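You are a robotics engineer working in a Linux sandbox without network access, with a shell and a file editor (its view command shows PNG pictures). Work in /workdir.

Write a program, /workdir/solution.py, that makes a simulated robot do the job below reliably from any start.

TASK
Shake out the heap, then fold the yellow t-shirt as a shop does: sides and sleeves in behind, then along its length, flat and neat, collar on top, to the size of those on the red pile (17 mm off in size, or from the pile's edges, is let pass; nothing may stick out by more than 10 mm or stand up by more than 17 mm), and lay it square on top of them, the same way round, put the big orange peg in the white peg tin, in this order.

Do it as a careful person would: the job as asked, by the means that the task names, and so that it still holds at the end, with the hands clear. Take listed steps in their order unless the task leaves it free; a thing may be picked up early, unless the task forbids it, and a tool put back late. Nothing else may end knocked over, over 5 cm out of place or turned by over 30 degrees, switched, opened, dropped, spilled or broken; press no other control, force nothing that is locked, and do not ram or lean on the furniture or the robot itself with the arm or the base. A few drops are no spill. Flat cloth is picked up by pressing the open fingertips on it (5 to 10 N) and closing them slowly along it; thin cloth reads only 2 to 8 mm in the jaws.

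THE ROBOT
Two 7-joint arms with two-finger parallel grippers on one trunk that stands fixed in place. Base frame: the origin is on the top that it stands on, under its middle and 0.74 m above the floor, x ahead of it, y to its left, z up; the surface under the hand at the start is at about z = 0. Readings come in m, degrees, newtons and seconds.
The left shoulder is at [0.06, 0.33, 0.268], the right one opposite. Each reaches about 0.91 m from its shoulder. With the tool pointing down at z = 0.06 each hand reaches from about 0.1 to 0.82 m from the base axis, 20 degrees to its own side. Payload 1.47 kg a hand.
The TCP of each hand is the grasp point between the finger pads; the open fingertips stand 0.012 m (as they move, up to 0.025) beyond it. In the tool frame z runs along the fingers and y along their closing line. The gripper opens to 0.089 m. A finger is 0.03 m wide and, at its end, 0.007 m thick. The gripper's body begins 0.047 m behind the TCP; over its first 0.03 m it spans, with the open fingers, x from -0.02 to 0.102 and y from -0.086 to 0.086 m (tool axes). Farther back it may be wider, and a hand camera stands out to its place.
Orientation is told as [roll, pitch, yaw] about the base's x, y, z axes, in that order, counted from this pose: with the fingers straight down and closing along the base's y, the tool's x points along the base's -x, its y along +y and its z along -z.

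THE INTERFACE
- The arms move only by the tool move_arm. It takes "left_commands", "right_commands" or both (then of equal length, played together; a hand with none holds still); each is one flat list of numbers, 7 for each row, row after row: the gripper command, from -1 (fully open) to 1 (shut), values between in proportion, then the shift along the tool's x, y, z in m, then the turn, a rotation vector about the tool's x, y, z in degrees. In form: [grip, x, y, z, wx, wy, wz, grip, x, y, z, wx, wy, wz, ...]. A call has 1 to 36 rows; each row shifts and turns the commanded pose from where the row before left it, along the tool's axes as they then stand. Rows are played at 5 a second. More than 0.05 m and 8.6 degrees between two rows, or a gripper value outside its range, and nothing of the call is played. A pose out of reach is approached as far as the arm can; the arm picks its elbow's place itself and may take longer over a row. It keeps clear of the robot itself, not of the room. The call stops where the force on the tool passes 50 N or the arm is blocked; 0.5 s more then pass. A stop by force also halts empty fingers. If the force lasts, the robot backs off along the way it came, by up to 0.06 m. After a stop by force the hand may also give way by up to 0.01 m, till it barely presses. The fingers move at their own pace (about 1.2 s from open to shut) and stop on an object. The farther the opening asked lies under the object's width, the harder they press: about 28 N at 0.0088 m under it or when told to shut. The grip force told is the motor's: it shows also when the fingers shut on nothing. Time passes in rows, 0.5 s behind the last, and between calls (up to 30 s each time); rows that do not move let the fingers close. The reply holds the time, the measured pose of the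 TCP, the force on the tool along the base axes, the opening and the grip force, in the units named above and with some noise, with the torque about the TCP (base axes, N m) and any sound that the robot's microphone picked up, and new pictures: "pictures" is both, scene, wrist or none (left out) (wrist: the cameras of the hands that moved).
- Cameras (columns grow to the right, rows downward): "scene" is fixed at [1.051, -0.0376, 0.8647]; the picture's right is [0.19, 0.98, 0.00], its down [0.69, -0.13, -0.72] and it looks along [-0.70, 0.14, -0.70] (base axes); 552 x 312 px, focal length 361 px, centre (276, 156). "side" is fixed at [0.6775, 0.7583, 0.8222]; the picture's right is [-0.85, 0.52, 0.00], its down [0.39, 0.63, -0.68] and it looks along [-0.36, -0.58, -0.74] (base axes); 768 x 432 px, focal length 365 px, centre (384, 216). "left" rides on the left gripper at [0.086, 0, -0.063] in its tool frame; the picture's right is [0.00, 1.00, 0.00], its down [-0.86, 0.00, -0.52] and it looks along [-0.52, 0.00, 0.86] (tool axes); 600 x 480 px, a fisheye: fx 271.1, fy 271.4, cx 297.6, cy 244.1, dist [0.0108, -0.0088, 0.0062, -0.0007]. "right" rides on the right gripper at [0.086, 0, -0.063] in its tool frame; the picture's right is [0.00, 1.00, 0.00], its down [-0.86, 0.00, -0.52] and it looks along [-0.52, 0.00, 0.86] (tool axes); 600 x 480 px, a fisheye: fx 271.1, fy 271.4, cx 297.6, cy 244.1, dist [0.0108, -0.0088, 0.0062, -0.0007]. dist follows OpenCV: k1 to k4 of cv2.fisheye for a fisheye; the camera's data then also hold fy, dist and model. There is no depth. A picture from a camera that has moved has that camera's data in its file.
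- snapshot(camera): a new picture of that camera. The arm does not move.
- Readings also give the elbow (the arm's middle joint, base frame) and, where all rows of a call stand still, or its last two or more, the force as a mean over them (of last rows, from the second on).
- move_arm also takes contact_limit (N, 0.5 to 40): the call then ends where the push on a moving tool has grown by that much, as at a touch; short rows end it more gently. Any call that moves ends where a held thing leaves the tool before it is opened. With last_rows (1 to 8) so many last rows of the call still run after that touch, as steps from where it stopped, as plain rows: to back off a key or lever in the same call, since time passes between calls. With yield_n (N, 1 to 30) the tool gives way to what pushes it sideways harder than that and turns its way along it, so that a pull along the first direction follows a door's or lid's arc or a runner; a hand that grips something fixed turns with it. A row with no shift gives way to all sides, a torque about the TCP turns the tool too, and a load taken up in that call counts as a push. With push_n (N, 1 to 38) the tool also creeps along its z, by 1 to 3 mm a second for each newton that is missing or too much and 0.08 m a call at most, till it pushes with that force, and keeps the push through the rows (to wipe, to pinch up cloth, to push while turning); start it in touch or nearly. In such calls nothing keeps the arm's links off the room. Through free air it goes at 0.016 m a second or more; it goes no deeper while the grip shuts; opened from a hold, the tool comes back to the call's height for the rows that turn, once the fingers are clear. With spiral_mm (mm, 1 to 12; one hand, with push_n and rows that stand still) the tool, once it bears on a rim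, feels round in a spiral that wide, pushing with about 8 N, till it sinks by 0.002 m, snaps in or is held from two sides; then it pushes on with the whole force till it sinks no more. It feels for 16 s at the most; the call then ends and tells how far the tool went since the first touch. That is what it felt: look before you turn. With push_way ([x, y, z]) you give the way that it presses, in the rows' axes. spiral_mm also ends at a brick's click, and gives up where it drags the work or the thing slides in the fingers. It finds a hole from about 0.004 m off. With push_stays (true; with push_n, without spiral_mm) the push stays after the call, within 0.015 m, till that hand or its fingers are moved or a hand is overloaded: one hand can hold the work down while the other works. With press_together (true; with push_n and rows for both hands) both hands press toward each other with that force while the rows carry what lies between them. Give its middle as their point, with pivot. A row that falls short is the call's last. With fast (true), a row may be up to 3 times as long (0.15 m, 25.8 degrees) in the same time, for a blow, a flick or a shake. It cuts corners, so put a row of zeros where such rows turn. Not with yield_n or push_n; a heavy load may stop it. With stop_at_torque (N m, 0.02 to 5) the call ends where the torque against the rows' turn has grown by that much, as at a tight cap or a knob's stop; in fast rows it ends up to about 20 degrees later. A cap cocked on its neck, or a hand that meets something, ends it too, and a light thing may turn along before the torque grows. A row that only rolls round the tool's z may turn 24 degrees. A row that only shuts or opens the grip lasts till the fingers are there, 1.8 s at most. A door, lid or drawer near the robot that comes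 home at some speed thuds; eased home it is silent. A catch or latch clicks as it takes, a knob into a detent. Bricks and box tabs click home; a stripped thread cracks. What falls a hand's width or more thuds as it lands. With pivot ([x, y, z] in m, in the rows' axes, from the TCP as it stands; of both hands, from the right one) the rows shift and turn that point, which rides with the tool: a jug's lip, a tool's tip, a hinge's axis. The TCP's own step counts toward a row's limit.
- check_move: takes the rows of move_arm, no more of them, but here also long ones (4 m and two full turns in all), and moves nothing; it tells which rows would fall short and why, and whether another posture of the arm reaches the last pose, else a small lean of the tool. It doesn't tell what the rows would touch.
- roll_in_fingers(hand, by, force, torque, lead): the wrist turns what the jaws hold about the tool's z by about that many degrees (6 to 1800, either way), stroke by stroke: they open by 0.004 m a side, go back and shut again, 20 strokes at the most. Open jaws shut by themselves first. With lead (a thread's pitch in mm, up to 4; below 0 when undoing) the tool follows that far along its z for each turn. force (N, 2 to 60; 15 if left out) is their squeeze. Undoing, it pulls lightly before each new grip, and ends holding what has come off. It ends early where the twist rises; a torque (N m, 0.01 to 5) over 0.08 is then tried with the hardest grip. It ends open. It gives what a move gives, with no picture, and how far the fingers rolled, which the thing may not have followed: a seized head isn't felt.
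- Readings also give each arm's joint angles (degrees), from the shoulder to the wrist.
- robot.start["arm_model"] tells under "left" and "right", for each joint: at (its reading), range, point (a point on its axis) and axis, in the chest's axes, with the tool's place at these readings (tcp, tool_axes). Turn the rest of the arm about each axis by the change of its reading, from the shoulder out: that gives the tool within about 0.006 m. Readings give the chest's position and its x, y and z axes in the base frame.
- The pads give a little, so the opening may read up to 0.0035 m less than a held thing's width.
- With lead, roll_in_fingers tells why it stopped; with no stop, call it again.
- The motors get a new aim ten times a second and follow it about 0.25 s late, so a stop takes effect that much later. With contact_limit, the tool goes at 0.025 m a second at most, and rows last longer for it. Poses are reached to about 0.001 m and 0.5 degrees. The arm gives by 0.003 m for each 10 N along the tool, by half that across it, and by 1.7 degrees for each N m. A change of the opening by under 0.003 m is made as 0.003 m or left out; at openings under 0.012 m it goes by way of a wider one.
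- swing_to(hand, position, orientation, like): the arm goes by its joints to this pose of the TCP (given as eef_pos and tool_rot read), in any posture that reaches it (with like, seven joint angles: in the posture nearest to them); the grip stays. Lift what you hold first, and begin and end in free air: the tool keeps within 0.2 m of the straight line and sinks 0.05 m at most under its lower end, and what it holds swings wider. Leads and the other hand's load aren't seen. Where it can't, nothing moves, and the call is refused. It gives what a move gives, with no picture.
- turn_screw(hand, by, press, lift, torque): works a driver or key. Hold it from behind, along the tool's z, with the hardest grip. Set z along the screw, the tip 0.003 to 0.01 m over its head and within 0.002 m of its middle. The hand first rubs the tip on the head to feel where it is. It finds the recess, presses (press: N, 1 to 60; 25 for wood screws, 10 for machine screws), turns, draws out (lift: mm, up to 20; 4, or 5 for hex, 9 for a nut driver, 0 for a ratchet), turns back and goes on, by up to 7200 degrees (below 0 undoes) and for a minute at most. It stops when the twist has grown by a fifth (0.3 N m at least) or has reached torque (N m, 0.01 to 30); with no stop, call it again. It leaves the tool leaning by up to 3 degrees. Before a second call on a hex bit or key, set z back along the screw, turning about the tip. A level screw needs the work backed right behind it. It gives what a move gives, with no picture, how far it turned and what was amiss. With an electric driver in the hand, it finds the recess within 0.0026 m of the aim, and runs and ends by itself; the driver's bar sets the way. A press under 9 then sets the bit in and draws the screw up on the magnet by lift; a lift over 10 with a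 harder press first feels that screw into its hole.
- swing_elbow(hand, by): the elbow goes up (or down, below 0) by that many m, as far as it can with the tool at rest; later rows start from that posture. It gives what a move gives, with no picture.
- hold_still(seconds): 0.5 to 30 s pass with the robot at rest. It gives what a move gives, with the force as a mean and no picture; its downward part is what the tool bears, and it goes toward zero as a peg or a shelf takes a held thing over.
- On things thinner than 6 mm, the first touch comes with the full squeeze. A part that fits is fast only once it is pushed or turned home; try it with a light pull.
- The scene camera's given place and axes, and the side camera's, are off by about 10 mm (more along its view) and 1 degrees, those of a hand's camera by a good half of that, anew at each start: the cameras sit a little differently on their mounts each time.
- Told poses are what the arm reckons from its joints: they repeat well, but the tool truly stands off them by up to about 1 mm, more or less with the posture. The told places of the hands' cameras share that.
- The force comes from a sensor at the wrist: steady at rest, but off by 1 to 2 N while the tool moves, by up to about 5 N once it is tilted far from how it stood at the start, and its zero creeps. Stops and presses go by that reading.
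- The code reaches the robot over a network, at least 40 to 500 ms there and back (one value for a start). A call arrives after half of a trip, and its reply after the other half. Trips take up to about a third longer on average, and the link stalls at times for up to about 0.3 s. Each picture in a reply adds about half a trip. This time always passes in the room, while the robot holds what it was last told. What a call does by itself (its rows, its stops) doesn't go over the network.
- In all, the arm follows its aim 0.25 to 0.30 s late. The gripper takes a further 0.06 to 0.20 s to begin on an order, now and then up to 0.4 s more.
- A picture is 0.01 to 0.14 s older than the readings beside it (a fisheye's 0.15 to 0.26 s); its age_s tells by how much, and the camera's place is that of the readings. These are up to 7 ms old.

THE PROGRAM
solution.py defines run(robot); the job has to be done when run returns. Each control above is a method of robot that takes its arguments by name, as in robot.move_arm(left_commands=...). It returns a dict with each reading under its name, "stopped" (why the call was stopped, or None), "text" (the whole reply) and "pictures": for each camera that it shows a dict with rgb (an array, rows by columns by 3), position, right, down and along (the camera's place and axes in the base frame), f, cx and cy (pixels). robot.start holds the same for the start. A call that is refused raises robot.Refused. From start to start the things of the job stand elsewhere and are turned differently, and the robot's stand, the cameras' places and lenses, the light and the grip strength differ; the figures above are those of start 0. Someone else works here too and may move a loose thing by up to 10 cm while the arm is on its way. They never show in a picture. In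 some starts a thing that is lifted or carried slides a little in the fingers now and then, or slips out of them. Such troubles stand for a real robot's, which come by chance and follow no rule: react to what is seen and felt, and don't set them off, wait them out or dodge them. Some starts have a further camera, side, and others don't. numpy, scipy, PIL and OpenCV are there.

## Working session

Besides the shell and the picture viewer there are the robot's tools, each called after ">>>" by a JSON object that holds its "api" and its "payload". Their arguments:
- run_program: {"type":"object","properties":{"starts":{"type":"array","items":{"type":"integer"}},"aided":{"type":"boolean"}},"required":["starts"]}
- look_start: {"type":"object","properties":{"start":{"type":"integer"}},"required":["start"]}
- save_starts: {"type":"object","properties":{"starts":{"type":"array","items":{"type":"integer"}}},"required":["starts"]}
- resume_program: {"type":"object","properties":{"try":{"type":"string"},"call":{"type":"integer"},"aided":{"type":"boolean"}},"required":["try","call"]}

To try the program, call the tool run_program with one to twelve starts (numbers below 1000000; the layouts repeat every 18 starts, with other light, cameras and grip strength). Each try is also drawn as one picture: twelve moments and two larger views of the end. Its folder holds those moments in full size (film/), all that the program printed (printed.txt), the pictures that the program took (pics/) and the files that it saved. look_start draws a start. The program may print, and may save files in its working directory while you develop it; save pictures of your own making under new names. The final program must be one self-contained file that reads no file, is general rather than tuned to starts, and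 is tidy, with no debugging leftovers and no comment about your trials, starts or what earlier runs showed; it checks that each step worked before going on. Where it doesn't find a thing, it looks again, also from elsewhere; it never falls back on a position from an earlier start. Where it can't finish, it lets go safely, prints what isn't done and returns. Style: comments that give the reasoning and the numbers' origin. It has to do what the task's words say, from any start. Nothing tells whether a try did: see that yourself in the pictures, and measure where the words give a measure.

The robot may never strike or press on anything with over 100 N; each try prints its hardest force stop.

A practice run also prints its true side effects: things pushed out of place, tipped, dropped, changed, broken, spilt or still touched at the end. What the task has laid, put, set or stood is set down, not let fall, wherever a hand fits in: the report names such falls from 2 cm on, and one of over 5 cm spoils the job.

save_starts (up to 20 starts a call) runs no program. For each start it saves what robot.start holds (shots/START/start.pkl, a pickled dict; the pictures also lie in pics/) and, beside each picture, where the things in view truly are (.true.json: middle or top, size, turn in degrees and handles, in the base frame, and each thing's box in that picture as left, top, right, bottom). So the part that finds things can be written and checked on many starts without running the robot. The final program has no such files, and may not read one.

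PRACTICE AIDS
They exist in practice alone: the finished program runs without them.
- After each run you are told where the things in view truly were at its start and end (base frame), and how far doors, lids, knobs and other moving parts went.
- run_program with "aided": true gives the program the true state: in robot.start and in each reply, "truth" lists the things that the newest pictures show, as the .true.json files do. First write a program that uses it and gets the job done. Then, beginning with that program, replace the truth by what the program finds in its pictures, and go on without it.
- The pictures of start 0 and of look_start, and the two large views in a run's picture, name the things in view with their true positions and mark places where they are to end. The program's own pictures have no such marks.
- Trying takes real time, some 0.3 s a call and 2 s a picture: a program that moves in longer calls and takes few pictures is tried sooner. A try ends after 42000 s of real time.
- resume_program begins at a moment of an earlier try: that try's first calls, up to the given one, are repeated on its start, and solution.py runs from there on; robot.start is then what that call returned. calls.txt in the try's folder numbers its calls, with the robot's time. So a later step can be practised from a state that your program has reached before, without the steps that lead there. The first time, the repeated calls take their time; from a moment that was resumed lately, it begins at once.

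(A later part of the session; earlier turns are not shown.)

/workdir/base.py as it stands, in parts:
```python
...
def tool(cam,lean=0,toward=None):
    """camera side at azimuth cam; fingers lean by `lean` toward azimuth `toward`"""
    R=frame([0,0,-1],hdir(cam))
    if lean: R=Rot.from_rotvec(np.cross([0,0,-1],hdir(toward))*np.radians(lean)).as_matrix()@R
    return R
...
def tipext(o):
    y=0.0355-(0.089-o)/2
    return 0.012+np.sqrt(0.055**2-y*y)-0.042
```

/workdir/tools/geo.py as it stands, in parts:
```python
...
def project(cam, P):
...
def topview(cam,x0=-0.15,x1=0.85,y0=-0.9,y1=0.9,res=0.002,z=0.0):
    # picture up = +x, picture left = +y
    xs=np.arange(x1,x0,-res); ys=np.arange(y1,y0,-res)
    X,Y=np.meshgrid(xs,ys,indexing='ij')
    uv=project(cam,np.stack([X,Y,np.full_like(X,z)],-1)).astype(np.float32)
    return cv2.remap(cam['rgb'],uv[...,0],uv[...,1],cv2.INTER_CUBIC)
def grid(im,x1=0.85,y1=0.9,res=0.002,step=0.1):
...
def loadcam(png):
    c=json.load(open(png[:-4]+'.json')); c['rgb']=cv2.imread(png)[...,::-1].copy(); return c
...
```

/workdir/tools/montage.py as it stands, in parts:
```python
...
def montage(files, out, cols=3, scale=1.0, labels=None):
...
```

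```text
truly, at the start (base frame, m): yellow t-shirt middle [0.605, 0.409, 0.032], its own corners (two of the hem, then the upper outer ends) [[0.526, 0.404, 0.001], [0.598, 0.413, 0.001], [0.655, 0.311, 0.001], [0.55, 0.486, 0.001]], the middle of its top edge [0.689, 0.387, 0.005], 21% lying open; big orange peg middle [0.301, -0.406, 0.008], turned -10.0 degrees; white peg tin top [0.366, -0.536, 0.004], turned 156.0 degrees; folded red t-shirt middle [0.294, 0.398, 0.031], turned -77.0 degrees; folded red t-shirt middle [0.287, 0.402, 0.01], turned -80.0 degrees; white peg tin middle [0.366, -0.536, 0.03], turned -114.0 degrees; teal swim shorts middle [0.595, -0.521, 0.031], its own corners (two of the hem, then the upper outer ends) [[0.552, -0.489, 0.001], [0.581, -0.601, 0.001], [0.628, -0.563, 0.004], [0.648, -0.529, 0.001]], the middle of its top edge [0.705, -0.544, 0.02], 24% lying open
truly, at the end (base frame, m): yellow t-shirt middle [0.406, -0.022, 0.222], its own corners (two of the hem, then the upper outer ends) [[0.369, -0.128, 0.142], [0.425, -0.1, 0.215], [0.422, 0.183, 0.276], [0.364, -0.154, 0.128]], the middle of its top edge [0.372, -0.045, 0.248], 19% lying open; big orange peg middle [0.301, -0.406, 0.008], turned -10.0 degrees; white peg tin top [0.366, -0.536, 0.004], turned 156.0 degrees; folded red t-shirt middle [0.294, 0.398, 0.031], turned -77.0 degrees; folded red t-shirt middle [0.287, 0.402, 0.01], turned -80.0 degrees
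T0 1798425900.1666088
      Y own [[0.526, 0.404, 0.001], [0.598, 0.413, 0.001], [0.655, 0.311, 0.001], [0.55, 0.486, 0.001]] neck [0.689, 0.387, 0.005] c [0.605, 0.409, 0.032] top 0.111 open 0.21
VAR second 0 style 1
  swing right [-28. -34.   7. 127.   4.  86.  67.] 0.0
#1 swing_to t=4.8 (+4.8) real 12 
      r [0.3499, -0.4261, 0.3502] [-0.1, -0.1, 90.0] F [-0.2, 0.5, 0.1] o 0.0889 q [-28, -34, 7, 127, 4, 86, 67]
  swing left [ 10. -20.   3. 133.   1.  67.  57.] 0.0
#2 swing_to t=9.7 (+4.9) real 12 
      l [0.4202, 0.2442, 0.2505] [0.2, 0.0, -135.0] F [-0.1, -0.1, 0.2] o 0.0889 q [9, -20, 4, 134, 2, 67, 57]
#3 move_arm t=19.8 (+10.1) real 383 
      l [0.6493, 0.3216, 0.2719] [-0.2, 0.0, -153.2] F [-0.2, 0.3, 0.0] o 0.0044 q [2, 23, -2, 80, 1, 78, 27]
#4 move_arm t=26.7 (+6.9) real 263 
      l [0.4197, 0.2124, 0.1203] [0.0, 0.0, -109.6] F [0.0, -0.4, 0.0] o 0.0044 q [6, -8, 12, 145, 2, 43, 87]
      r [0.3599, -0.2254, 0.2491] [0.0, 15.0, 89.7] F [0.0, 0.2, 0.6] o 0.0889 q [-21, -35, 41, 138, 8, 74, 102]
      Y own [[0.356, -0.021, 0.002], [0.453, -0.022, 0.035], [0.422, 0.214, 0.089], [0.449, -0.062, 0.001]] neck [0.346, 0.052, 0.024] c [0.402, 0.051, 0.031] top 0.123 open 0.26
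#5 snapshot t=26.7 (+0.0) real 9 
      > taken
      Y own [[0.356, -0.021, 0.002], [0.453, -0.022, 0.035], [0.423, 0.214, 0.089], [0.449, -0.062, 0.001]] neck [0.346, 0.052, 0.024] c [0.402, 0.051, 0.031] top 0.124 open 0.26
Traceback (most recent call last):
  File "solution.py", line 34, in run
    b.play(t,r,pictures='both')
    ~~~~~~^^^^^^^^^^^^^^^^^^^^^
  File "/workdir/base.py", line 103, in play
    L=s.do('move_arm',[t.h for t in tr],pictures=pictures if b==N else 'none',**{t.h+'_commands':t.rows(a,b) for t in tr},**kw)
  File "/workdir/base.py", line 92, in do
    t=time.time(); c=s.last['clock']; L=getattr(s.r,name)(**k); s.last={**s.last,**L}; s.n+=1; s.see(L); L=s.last
                                        ~~~~~~~~~~~~~~~~~^^^^^
Refused: the controller broke the call off; the robot may have moved

start 13: the program ran to its end; ended at 40 s after 11 calls; force stops 0; side effects: none; picture: runs/005_start13/film.png
truly, at the start (base frame, m): yellow t-shirt middle [0.541, 0.174, 0.032], its own corners (two of the hem, then the upper outer ends) [[0.462, 0.185, 0.001], [0.535, 0.179, 0.001], [0.57, 0.068, 0.001], [0.502, 0.26, 0.001]], the middle of its top edge [0.619, 0.136, 0.005], 21% lying open; big orange peg middle [0.248, -0.556, 0.008], turned 19.0 degrees; white peg tin top [0.294, -0.683, 0.004], turned -70.0 degrees; white peg tin middle [0.294, -0.683, 0.03], turned 20.0 degrees; folded red t-shirt middle [0.291, 0.216, 0.031], turned -102.0 degrees; folded red t-shirt middle [0.286, 0.222, 0.01], turned -105.0 degrees
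truly, at the end (base frame, m): yellow t-shirt middle [0.347, 0.118, 0.038], its own corners (two of the hem, then the upper outer ends) [[0.342, 0.116, 0.001], [0.414, 0.056, 0.009], [0.249, 0.114, 0.016], [0.41, 0.138, 0.009]], the middle of its top edge [0.43, 0.087, 0.053], 17% lying open; big orange peg middle [0.248, -0.556, 0.008], turned 19.0 degrees; white peg tin top [0.294, -0.683, 0.004], turned -70.0 degrees; folded red t-shirt middle [0.272, 0.239, 0.031], turned -113.0 degrees; folded red t-shirt middle [0.268, 0.244, 0.01], turned -115.0 degrees
 ]
      !! right off by 0.224, wanted [ 0.36  -0.376  0.25 ]
      Y own [[0.355, -0.174, 0.092], [0.347, -0.259, 0.239], [0.391, -0.268, 0.529], [0.433, -0.23, 0.099]] neck [0.351, -0.265, 0.309] c [0.396, -0.232, 0.298] top 0.552 open 0.11
#5 snapshot t=19.7 (+0.0) real 17 
      > taken
      Y own [[0.38, -0.212, 0.087], [0.347, -0.262, 0.24], [0.391, -0.267, 0.53], [0.434, -0.285, 0.101]] neck [0.35, -0.266, 0.311] c [0.401, -0.254, 0.298] top 0.553 open 0.1
#6 move_arm t=27.1 (+7.4) real 261 
      l [0.4199, 0.0247, 0.451] [0.4, -0.2, -90.1] F [0.3, 0.3, -0.6] o 0.0044 q [43, 4, -3, 75, 0, 100, 130]
      r [0.4191, -0.3347, 0.4492] [-0.1, -0.1, 90.0] F [0.0, -0.1, -0.5] o 0.0 q [-31, -20, 22, 99, 8, 100, 81]
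      Y own [[0.37, 0.069, 0.002], [0.366, 0.028, 0.141], [0.42, 0.019, 0.425], [0.478, 0.034, 0.009]] neck [0.389, 0.015, 0.205] c [0.418, 0.05, 0.198] top 0.456 open 0.09
#7 move_arm t=32.1 (+5.0) real 194 
      l [0.4204, 0.1238, 0.4501] [0.0, 0.0, -90.1] F [0.1, 0.1, -0.6] o 0.0044 q [38, -8, -7, 88, -1, 99, 120]
      r [0.42, -0.4368, 0.4506] [0.0, 0.0, 89.8] F [0.0, 0.2, 0.0] o 0.0 q [-34, -16, 14, 96, 4, 100, 70]
      Y own [[0.373, 0.102, 0.002], [0.385, 0.089, 0.142], [0.421, 0.119, 0.424], [0.474, 0.145, 0.008]] neck [0.402, 0.094, 0.206] c [0.418, 0.135, 0.197] top 0.455 open 0.08
#8 snapshot t=32.1 (+0.0) real 18 
      > taken
      Y own [[0.373, 0.102, 0.002], [0.384, 0.087, 0.142], [0.421, 0.118, 0.423], [0.474, 0.145, 0.008]] neck [0.402, 0.093, 0.205] c [0.418, 0.134, 0.196] top 0.454 open 0.08
WIDTH 0.5506
#9 move_arm t=36.1 (+4.0) real 187 
      l [0.2403, 0.1186, 0.0396] [0.0, 0.1, -90.1] F [0.1, 0.2, 0.2] o 0.004 q [47, -12, 3, 168, 1, 25, 139]
      r [0.2408, -0.4323, 0.0397] [-0.1, 0.1, 89.7] F [0.0, 0.1, -0.2] o 0.0 q [-35, -31, 10, 181, 10, 30, 55]
#10 move_arm t=39.8 (+3.7) real 114 
      l [0.3796, -0.0353, 0.33] [-0.1, 9.7, -90.0] F [-0.2, 0.1, 0.2] o 0.0883 q [45, 8, 7, 89, -7, 90, 143]
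      r [0.3797, -0.2757, 0.3299] [0.0, 9.9, 90.2] F [0.0, 0.0, -0.5] o 0.0887 q [-34, -38, 36, 127, 12, 85, 85]
      Y own [[0.342, 0.116, 0.001], [0.414, 0.056, 0.009], [0.249, 0.114, 0.016], [0.41, 0.138, 0.009]] neck [0.43, 0.087, 0.053] c [0.347, 0.118, 0.038] top 0.084 open 0.17
#11 snapshot t=39.8 (+0.0) real 2 
      > taken
      Y own [[0.342, 0.116, 0.001], [0.414, 0.056, 0.009], [0.249, 0.114, 0.016], [0.41, 0.138, 0.009]] neck [0.43, 0.087, 0.053] c [0.347, 0.118, 0.038] top 0.084 open 0.17
T1 1798427250.102122

start 15: the program ran to its end; ended at 41 s after 11 calls; force stops 0; side effects: none; picture: runs/005_start15/film.png
truly, at the start (base frame, m): yellow t-shirt middle [0.616, 0.438, 0.032], its own corners (two of the hem, then the upper outer ends) [[0.537, 0.434, 0.001], [0.609, 0.442, 0.001], [0.665, 0.339, 0.001], [0.561, 0.515, 0.001]], the middle of its top edge [0.7, 0.415, 0.005], 21% lying open; big orange peg middle [0.292, -0.411, 0.008], turned -15.0 degrees; white peg tin top [0.344, -0.507, 0.004], turned -157.0 degrees; folded red t-shirt middle [0.294, 0.375, 0.031], turned -84.0 degrees; folded red t-shirt middle [0.287, 0.38, 0.01], turned -86.0 degrees
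truly, at the end (base frame, m): yellow t-shirt middle [0.289, -0.086, 0.012], its own corners (two of the hem, then the upper outer ends) [[0.385, -0.253, 0.005], [0.309, -0.127, 0.015], [0.219, 0.103, 0.018], [0.42, -0.227, 0.001]], the middle of its top edge [0.209, -0.131, 0.014], 37% lying open; big orange peg middle [0.292, -0.411, 0.008], turned -15.0 degrees; white peg tin top [0.344, -0.507, 0.004], turned -157.0 degrees; folded red t-shirt middle [0.294, 0.375, 0.031], turned -84.0 degrees; folded red t-shirt middle [0.287, 0.38, 0.01], turned -86.0 degrees
0.191  0.45 ]
      Y own [[0.392, -0.216, 0.266], [0.419, -0.122, 0.358], [0.419, 0.15, 0.424], [0.421, -0.207, 0.259]] neck [0.408, -0.1, 0.437] c [0.412, -0.064, 0.379] top 0.457 open 0.17
#7 move_arm t=32.4 (+1.2) real 72 stopped in row 1 (left hand): the force on the tool changed by as much as was asked; the commanded pose now lies on the row's line, as far along as the tool got
      l [0.4158, 0.1536, 0.4539] [0.3, -2.6, -91.7] F [0.2, -11.4, -0.2] o 0.0044 q [6, -12, 15, 92, 6, 99, 110]
      r [0.4165, -0.175, 0.4511] [-0.3, -2.1, 92.6] F [-0.4, 11.8, -0.5] o 0.0044 q [-27, -18, 38, 94, 13, 100, 99]
      > stopped in row 1 (left hand): the force on the tool changed by as much as was asked; the commanded pose now lies on the row's line, as far along as the tool got
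      !! left off by 0.116, wanted [0.42  0.269 0.45 ]
      !! right off by 0.116, wanted [ 0.42  -0.291  0.45 ]
      Y own [[0.408, -0.22, 0.265], [0.413, -0.121, 0.354], [0.417, 0.145, 0.426], [0.429, -0.216, 0.26]] neck [0.404, -0.098, 0.438] c [0.41, -0.062, 0.374] top 0.457 open 0.17
#8 snapshot t=32.4 (+0.0) real 11 
      > taken
      Y own [[0.41, -0.221, 0.265], [0.412, -0.121, 0.355], [0.417, 0.145, 0.426], [0.43, -0.215, 0.26]] neck [0.404, -0.098, 0.438] c [0.41, -0.062, 0.374] top 0.457 open 0.17
WIDTH 0.3186
#9 move_arm t=36.2 (+3.8) real 212 
      l [0.2439, 0.1532, 0.0429] [0.8, -2.8, -91.4] F [0.2, -10.9, 0.7] o 0.0044 q [22, -21, 28, 173, 27, 25, 114]
      r [0.244, -0.1739, 0.0428] [-0.8, -2.2, 92.2] F [0.1, 11.3, 0.4] o 0.0044 q [14, -26, 36, 175, 35, 29, 104]
      !! left off by 0.007, wanted [0.24  0.148 0.04 ]
      !! right off by 0.006, wanted [ 0.24 -0.17  0.04]
#10 move_arm t=40.4 (+4.2) real 130 
      l [0.3805, 0.1101, 0.3235] [-0.7, 10.8, -90.0] F [-0.7, -0.4, -1.0] o 0.0888 q [5, -14, 30, 113, -2, 86, 124]
      r [0.3812, -0.1341, 0.325] [0.8, 10.7, 89.5] F [0.2, -0.2, -0.1] o 0.0888 q [-7, -19, 37, 115, 2, 86, 118]
      !! left off by 0.007, wanted [0.38  0.109 0.33 ]
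      !! right off by 0.006, wanted [ 0.38  -0.131  0.33 ]
      Y own [[0.385, -0.253, 0.005], [0.309, -0.127, 0.015], [0.219, 0.103, 0.018], [0.42, -0.227, 0.001]] neck [0.209, -0.131, 0.014] c [0.289, -0.086, 0.012] top 0.04 open 0.37
#11 snapshot t=40.4 (+0.0) real 2 
      > taken
      Y own [[0.385, -0.253, 0.005], [0.309, -0.127, 0.015], [0.219, 0.103, 0.018], [0.42, -0.227, 0.001]] neck [0.209, -0.131, 0.014] c [0.289, -0.086, 0.012] top 0.04 open 0.37
T1 1798427382.930187
```

```bash
cd /workdir; sed -n 4,24p runs/005_start0/printed.txt | cut -c1-250; cat > tools/tv.py <<'E'
import sys,glob,os; sys.path.insert(0,'/workdir/tools')
from geo import *; from montage import montage
def tv(png,cx,cy,hx=0.28,hy=0.33,res=0.0014,z=0.005,g=0.1):
    c=loadcam(png); return grid(topview(c,cx-hx,cx+hx,cy-hy,cy+hy,res,z),cx+hx,cy+hy,res,g)[...,::-1]
E
python3 -c "
import sys; sys.path.insert(0,'tools')
from tv import *
ims=[];lab=[]
for s,cy in ((3,0.1),(4,-0.05),(5,-0.07),(7,0.05),(15,-0.08)):
  for h in ('left','right'):
    f=sorted(glob.glob(f'runs/005_start{s}/pics/*_{h}.png'))[-1]
    ims.append(tv(f,0.34,cy,0.24,0.28)); lab.append(f'{s} {h}')
montage(ims,'view/a.png',4,1,lab)
"
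```

```text
  swing right [-24. -35.   8. 128.   4.  87.  71.] 0.0
#1 swing_to t=5.1 (+5.1) real 14 
      r [0.3503, -0.3997, 0.3497] [0.1, -0.2, 89.9] F [0.0, 0.0, 0.3] o 0.0889 q [-24, -35, 7, 128, 4, 87, 72]
  swing left [  6. -21.   3. 134.   1.  67.  53.] 0.0
#2 swing_to t=9.9 (+4.8) real 13 
      l [0.42, 0.2697, 0.2497] [0.0, 0.1, -135.1] F [-0.6, 0.0, 0.1] o 0.0889 q [6, -21, 3, 134, 1, 67, 53]
#3 move_arm t=12.5 (+2.6) real 6 stopped in row 9 (left hand): the force on the tool passed its limit at 50 N (the readings are from after the stop); the commanded pose is now the measured one
      l [0.6247, 0.4611, 0.1689] [0.1, 0.7, -146.1] F [-3.4, -1.6, 0.7] o 0.0499 q [-6, 24, -8, 96, 4, 60, 18]
      > stops so far: 1, the hardest at 50 N
      > stopped in row 9 (left hand): the force on the tool passed its limit at 50 N (the readings are from after the stop); the commanded pose is now the measured one
      !! left off by 0.105, wanted [0.626 0.46  0.274]
#4 move_arm t=20.1 (+7.6) real 28 
      l [0.4197, 0.2396, 0.1237] [-0.5, -0.5, -109.8] F [-0.5, -0.1, -0.2] o 0.0 q [0, -9, 14, 146, 4, 44, 81]
      r [0.3599, -0.1996, 0.2497] [-0.2, 15.2, 89.8] F [0.6, 0.2, -0.1] o 0.0889 q [-19, -33, 43, 135, 8, 75, 106]
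      > stops so far: 1, the hardest at 50 N
      Y own [[0.494, 0.527, 0.001], [0.565, 0.544, 0.001], [0.633, 0.45, 0.001], [0.508, 0.611, 0.001]] neck [0.658, 0.529, 0.005] c [0.572, 0.541, 0.032] top 0.111 open 0.2
#5 snapshot t=20.1 (+0.0) real 3 
      > taken
      Y own [[0.494, 0.527, 0.001], [0.565, 0.544, 0.001], [0.633, 0.45, 0.001], [0.508, 0.611, 0.001]] neck [0.658, 0.529, 0.005] c [0.572, 0.541, 0.032] top 0.111 open 0.2
#6 move_arm t=23.5 (+3.4) real 8 
      l [0.4196, 0.2396, 0.1237] [-0.5, -0.4, -109.8] F [-0.8, 0.0, -0.1] o 0.0 q [0, -10, 14, 146, 4, 44, 81]
```

View /workdir/view/a.png

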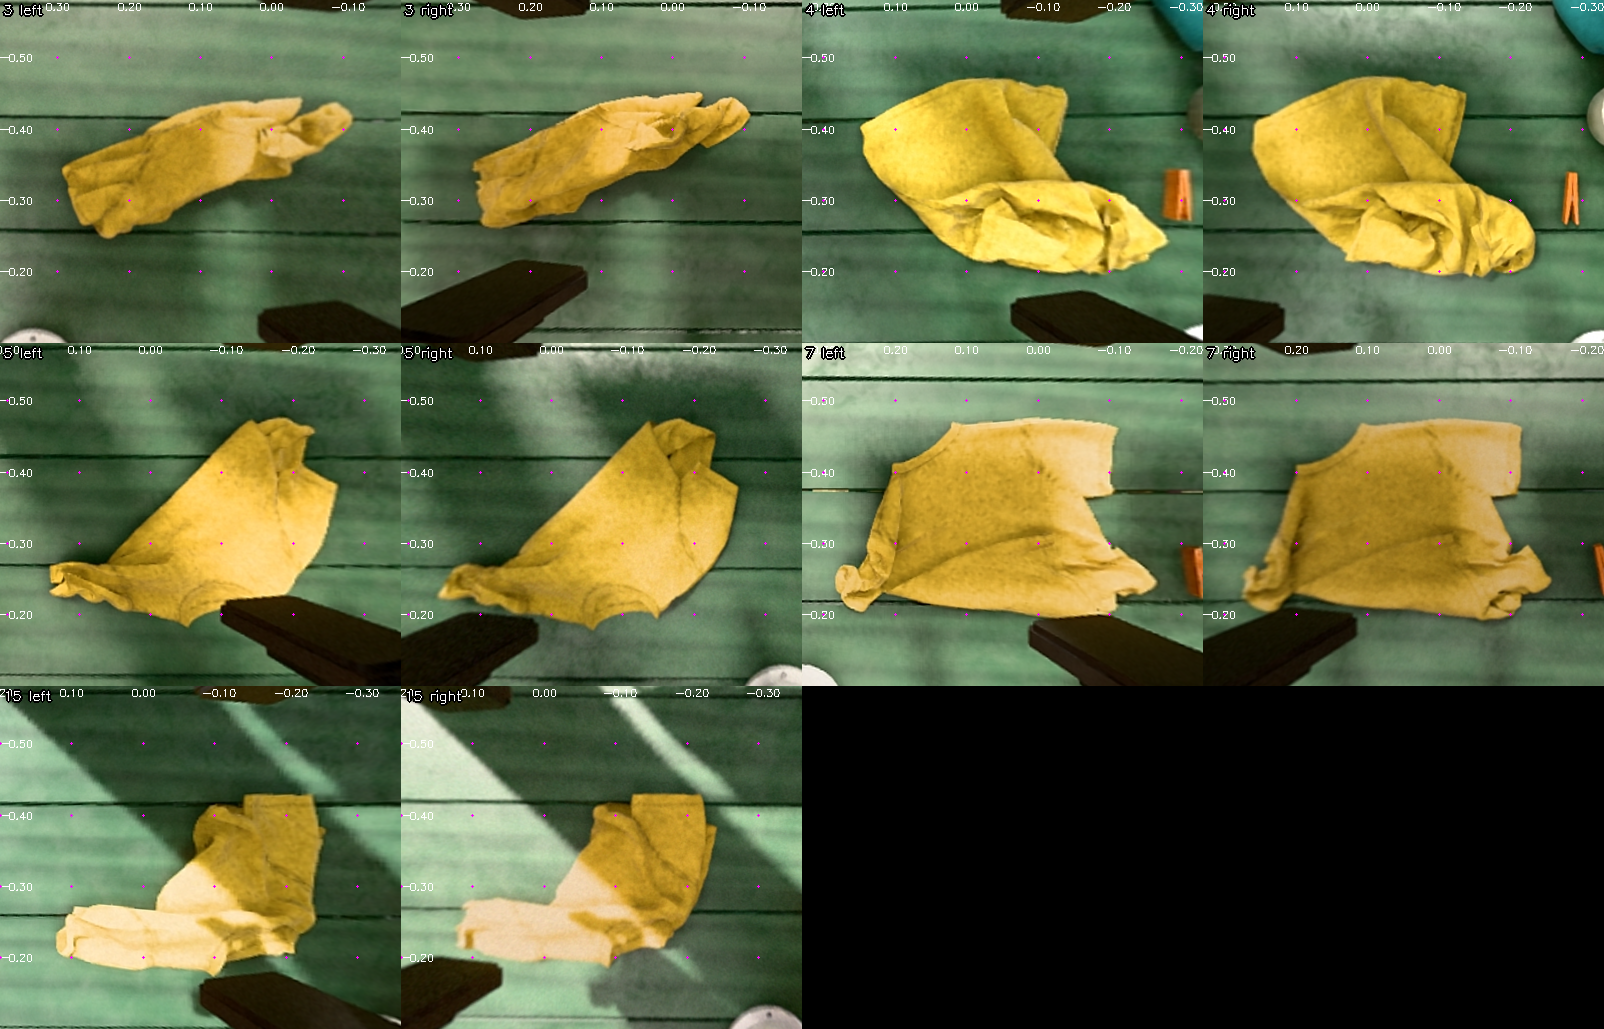

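>>> {"api": "save_starts", "payload": {"starts": [18,19,20,21,22,23,24,25,26,27,28,29,30,31,32,33,34,35,36,37]}}

```text
shots/18: start.pkl, pics/000_scene.true.json, pics/000_right.true.json, pics/000_left.true.json, pics/000_side.true.json
shots/19: start.pkl, pics/000_scene.true.json, pics/000_right.true.json, pics/000_left.true.json, pics/000_side.true.json
shots/20: start.pkl, pics/000_scene.true.json, pics/000_right.true.json, pics/000_left.true.json, pics/000_side.true.json
shots/21: start.pkl, pics/000_scene.true.json, pics/000_right.true.json, pics/000_left.true.json, pics/000_side.true.json
shots/22: start.pkl, pics/000_scene.true.json, pics/000_right.true.json, pics/000_left.true.json, pics/000_side.true.json
shots/23: start.pkl, pics/000_scene.true.json, pics/000_right.true.json, pics/000_left.true.json, pics/000_side.true.json
shots/24: start.pkl, pics/000_scene.true.json, pics/000_right.true.json, pics/000_left.true.json, pics/000_side.true.json
shots/25: start.pkl, pics/000_scene.true.json, pics/000_right.true.json, pics/000_left.true.json, pics/000_side.true.json
shots/26: start.pkl, pics/000_scene.true.json, pics/000_right.true.json, pics/000_left.true.json, pics/000_side.true.json
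shots/27: start.pkl, pics/000_scene.true.json, pics/000_right.true.json, pics/000_left.true.json, pics/000_side.true.json
shots/28: start.pkl, pics/000_scene.true.json, pics/000_right.true.json, pics/000_left.true.json, pics/000_side.true.json
shots/29: start.pkl, pics/000_scene.true.json, pics/000_right.true.json, pics/000_left.true.json, pics/000_side.true.json
shots/30: start.pkl, pics/000_scene.true.json, pics/000_right.true.json, pics/000_left.true.json, pics/000_side.true.json
shots/31: start.pkl, pics/000_scene.true.json, pics/000_right.true.json, pics/000_left.true.json, pics/000_side.true.json
shots/32: start.pkl, pics/000_scene.true.json, pics/000_right.true.json, pics/000_left.true.json, pics/000_side.true.json
shots/33: start.pkl, pics/000_scene.true.json, pics/000_right.true.json, pics/000_left.true.json, pics/000_side.true.json
shots/34: start.pkl, pics/000_scene.true.json, pics/000_right.true.json, pics/000_left.true.json, pics/000_side.true.json
shots/35: start.pkl, pics/000_scene.true.json, pics/000_right.true.json, pics/000_left.true.json, pics/000_side.true.json
shots/36: start.pkl, pics/000_scene.true.json, pics/000_right.true.json, pics/000_left.true.json, pics/000_side.true.json
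shots/37: start.pkl, pics/000_scene.true.json, pics/000_right.true.json, pics/000_left.true.json, pics/000_side.true.json
```

```bash
cd /workdir
python3 -c "
import sys; sys.path.insert(0,'tools')
from geo import *
import matplotlib
" 2>&1 | tail -1; python3 -c "
import sys; sys.path.insert(0,'tools')
from geo import *
np.set_printoptions(precision=2,suppress=True,linewidth=220)
import json,glob
for s in range(38):
    st=pickle.load(open(f'shots/{s}/start.pkl','rb'))
    T={}
    for f in glob.glob(f'shots/{s}/pics/*.true.json'):
        for t in json.load(open(f))['things']:
            if 'centre' in t: T.setdefault(t['name'],t)
    out=[]
    def samp(cam,c,r,z):
        g=np.mgrid[-r:r:20j,-r:r:20j].reshape(2,-1).T+c[:2]
        uv=project(cam,np.c_[g,np.full(len(g),z)]).round().astype(int)
        ok=(uv[:,0]>0)&(uv[:,0]<600)&(uv[:,1]>0)&(uv[:,1]<300)
        if ok.sum()<10: return '      --      '
        px=cam['rgb'][uv[ok,1],uv[ok,0]].astype(np.float32)/255
        hsv=cv2.cvtColor(px[None],cv2.COLOR_RGB2HSV)[0]; h=(hsv[:,0]+60)%360-60
        return 'h%3d-%3d s%.2f-%.2f'%(*np.percentile(h,[5,95]),*np.percentile(hsv[:,1],[5,95]))
    L=st['pictures']['left'];R=st['pictures']['right']
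    y=np.array(T['yellow t-shirt']['centre']); p=np.array(T['big orange peg']['centre'])
    print(s,y[:2],'Y',samp(L,y,0.035,0.05),'| G',samp(L,np.array([0.4,p[1]+0.33]),0.17,0),'| R',samp(L,np.array(T['folded red t-shirt']['centre']),0.06,0.042) if 'folded red t-shirt' in T else '','| P',samp(R,p,0.004,0.016))
"
```

```text
ModuleNotFoundError: No module named 'matplotlib'
0 [0.57 0.54] Y h 41- 45 s0.82-1.00 | G h 94-115 s0.17-0.48 | R h  6- 11 s0.58-0.90 | P h 16- 20 s0.37-0.73
1 [0.58 0.58] Y h 41- 44 s0.46-1.00 | G h117-131 s0.18-0.43 | R h  5-  6 s0.46-0.51 | P h 22-114 s0.22-0.33
2 [0.52 0.47] Y h 44- 45 s0.71-0.92 | G h108-127 s0.15-0.38 | R  | P h 21- 23 s0.70-0.90
3 [0.62 0.59] Y h 41- 44 s0.76-1.00 | G h 87-114 s0.16-0.37 | R h  6-  8 s0.72-0.79 | P h 12- 28 s0.60-1.00
4 [0.59 0.46] Y h 45- 47 s0.70-0.96 | G h118-131 s0.25-0.45 | R h  6-  7 s0.66-0.71 | P h 21- 23 s0.57-0.76
5 [0.6  0.32] Y h 42- 44 s0.67-1.00 | G h 97-120 s0.20-0.43 | R  | P h 20- 81 s0.33-0.58
6 [0.58 0.57] Y h 33- 46 s0.48-0.98 | G h137-146 s0.15-0.39 | R  | P h 18- 27 s0.34-0.85
7 [0.56 0.56] Y h 40- 44 s0.57-1.00 | G h 92-117 s0.13-0.32 | R h  4-  8 s0.54-0.83 | P h 17- 25 s0.68-1.00
8 [0.58 0.42] Y h 30- 45 s0.68-1.00 | G h 88-116 s0.19-0.64 | R h  6-  8 s0.60-0.88 | P h 24- 27 s0.75-1.00
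9 [0.6  0.41] Y h 40- 44 s0.65-1.00 | G h 96-112 s0.22-0.31 | R h  5-  8 s0.51-0.75 | P h 37-101 s0.27-0.31
10 [0.44 0.66] Y h 42- 45 s0.40-0.92 | G h135-148 s0.21-0.62 | R h  0-  5 s0.00-0.68 | P h 23- 28 s0.68-0.93
11 [0.58 0.32] Y h 40- 43 s0.52-0.99 | G h131-142 s0.15-0.35 | R h  2-  3 s0.53-0.57 | P h 13- 20 s0.31-0.77
12 [0.56 0.18] Y h 43- 46 s0.38-0.90 | G h120-132 s0.20-0.41 | R h  4-  8 s0.53-0.83 | P h 21- 24 s0.34-1.00
13 [0.54 0.17] Y h 42- 45 s0.55-0.90 | G h129-139 s0.22-0.30 | R h  3-  4 s0.48-0.57 | P h 15- 27 s0.13-0.43
14 [0.53 0.56] Y h 42- 44 s0.45-1.00 | G h  0-126 s0.23-0.60 | R h  4-  5 s0.48-0.56 | P       --      
15 [0.62 0.44] Y h 39- 44 s0.36-1.00 | G h117-131 s0.21-0.47 | R h  1-  3 s0.40-0.50 | P h103-118 s0.25-0.27
16 [0.6  0.32] Y h 39- 42 s0.62-0.97 | G h104-123 s0.23-0.55 | R  | P h 15- 28 s0.23-0.97
17 [0.56 0.66] Y h 45- 47 s0.49-0.86 | G h146-156 s0.26-0.39 | R h  1-  3 s0.59-0.66 | P h 20- 24 s0.47-0.73
18 [0.57 0.54] Y h 39- 44 s0.36-1.00 | G h109-130 s0.21-0.46 | R h  2-  6 s0.44-0.75 | P h 19-101 s0.23-0.35
19 [0.58 0.58] Y h 41- 44 s0.53-0.95 | G h130-141 s0.20-0.57 | R h  3-  4 s0.57-0.64 | P h 21- 25 s0.44-0.96
20 [0.52 0.47] Y h 46- 48 s0.36-0.82 | G h150-158 s0.25-0.35 | R h  0-  1 s0.44-0.49 | P h 18- 47 s0.28-0.59
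21 [0.62 0.59] Y h 43- 45 s0.49-0.97 | G h138-146 s0.23-0.36 | R h  3-  4 s0.61-0.69 | P h 23- 27 s0.57-0.83
22 [0.59 0.46] Y h 38- 44 s0.34-1.00 | G h100-121 s0.21-0.45 | R h  4-  8 s0.41-0.87 | P h 16- 23 s0.42-0.71
23 [0.6  0.32] Y h 42- 45 s0.81-1.00 | G h112-128 s0.17-0.40 | R h  3-  5 s0.45-0.63 | P h 18- 78 s0.28-0.47
24 [0.58 0.57] Y h 40- 44 s0.48-1.00 | G h 93-114 s0.24-0.52 | R h  3-  5 s0.43-0.52 | P h 14- 18 s0.40-0.84
25 [0.56 0.56] Y h 41- 45 s0.79-1.00 | G h105-123 s0.18-0.33 | R h  8-  9 s0.78-0.83 | P h 25- 27 s0.80-0.91
26 [0.58 0.42] Y h 41- 44 s0.37-0.97 | G h141-150 s0.18-0.29 | R h  1-  3 s0.46-0.57 | P h 20- 22 s0.59-0.74
27 [0.6  0.41] Y h 42- 46 s0.58-1.00 | G h111-127 s0.20-0.48 | R h  4-  8 s0.53-0.84 | P h 22- 30 s0.59-1.00
28 [0.44 0.66] Y h 39- 43 s0.57-1.00 | G h 99-116 s0.27-0.65 | R h  5-  7 s0.59-0.65 | P h 24- 37 s0.70-1.00
29 [0.58 0.32] Y h 42- 46 s0.66-1.00 | G h134-146 s0.20-0.33 | R h  3-  4 s0.52-0.60 | P h 16- 22 s0.45-0.70
30 [0.56 0.18] Y h 46- 48 s0.69-0.94 | G h129-138 s0.19-0.43 | R h  2-  7 s0.43-0.77 | P h 26- 28 s0.80-1.00
31 [0.54 0.17] Y h 43- 46 s0.69-0.97 | G h128-139 s0.20-0.42 | R h  3-  4 s0.53-0.58 | P h 17- 70 s0.09-0.36
32 [0.53 0.56] Y h 42- 46 s0.66-0.97 | G h145-159 s0.18-0.32 | R h  0-  3 s0.59-0.67 | P h 22- 22 s0.68-0.81
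33 [0.62 0.44] Y h 44- 46 s0.53-1.00 | G h128-139 s0.20-0.45 | R h  4-  5 s0.51-0.56 | P h 18- 61 s0.28-0.76
34 [0.6  0.32] Y h 43- 47 s0.72-1.00 | G h139-149 s0.21-0.41 | R h  4-  5 s0.66-0.77 | P h 19- 28 s0.37-0.73
35 [0.56 0.66] Y h 39- 43 s0.43-1.00 | G h 93-123 s0.21-0.60 | R h  4-  5 s0.46-0.50 | P h 23- 27 s0.80-1.00
36 [0.57 0.54] Y h 39- 43 s0.69-1.00 | G h102-125 s0.11-0.26 | R h  4-  6 s0.45-0.79 | P h 22- 26 s0.71-0.99
37 [0.58 0.58] Y h 39- 44 s0.62-1.00 | G h104-123 s0.16-0.30 | R h  4-  6 s0.54-0.64 | P h 24-108 s0.32-0.80
```

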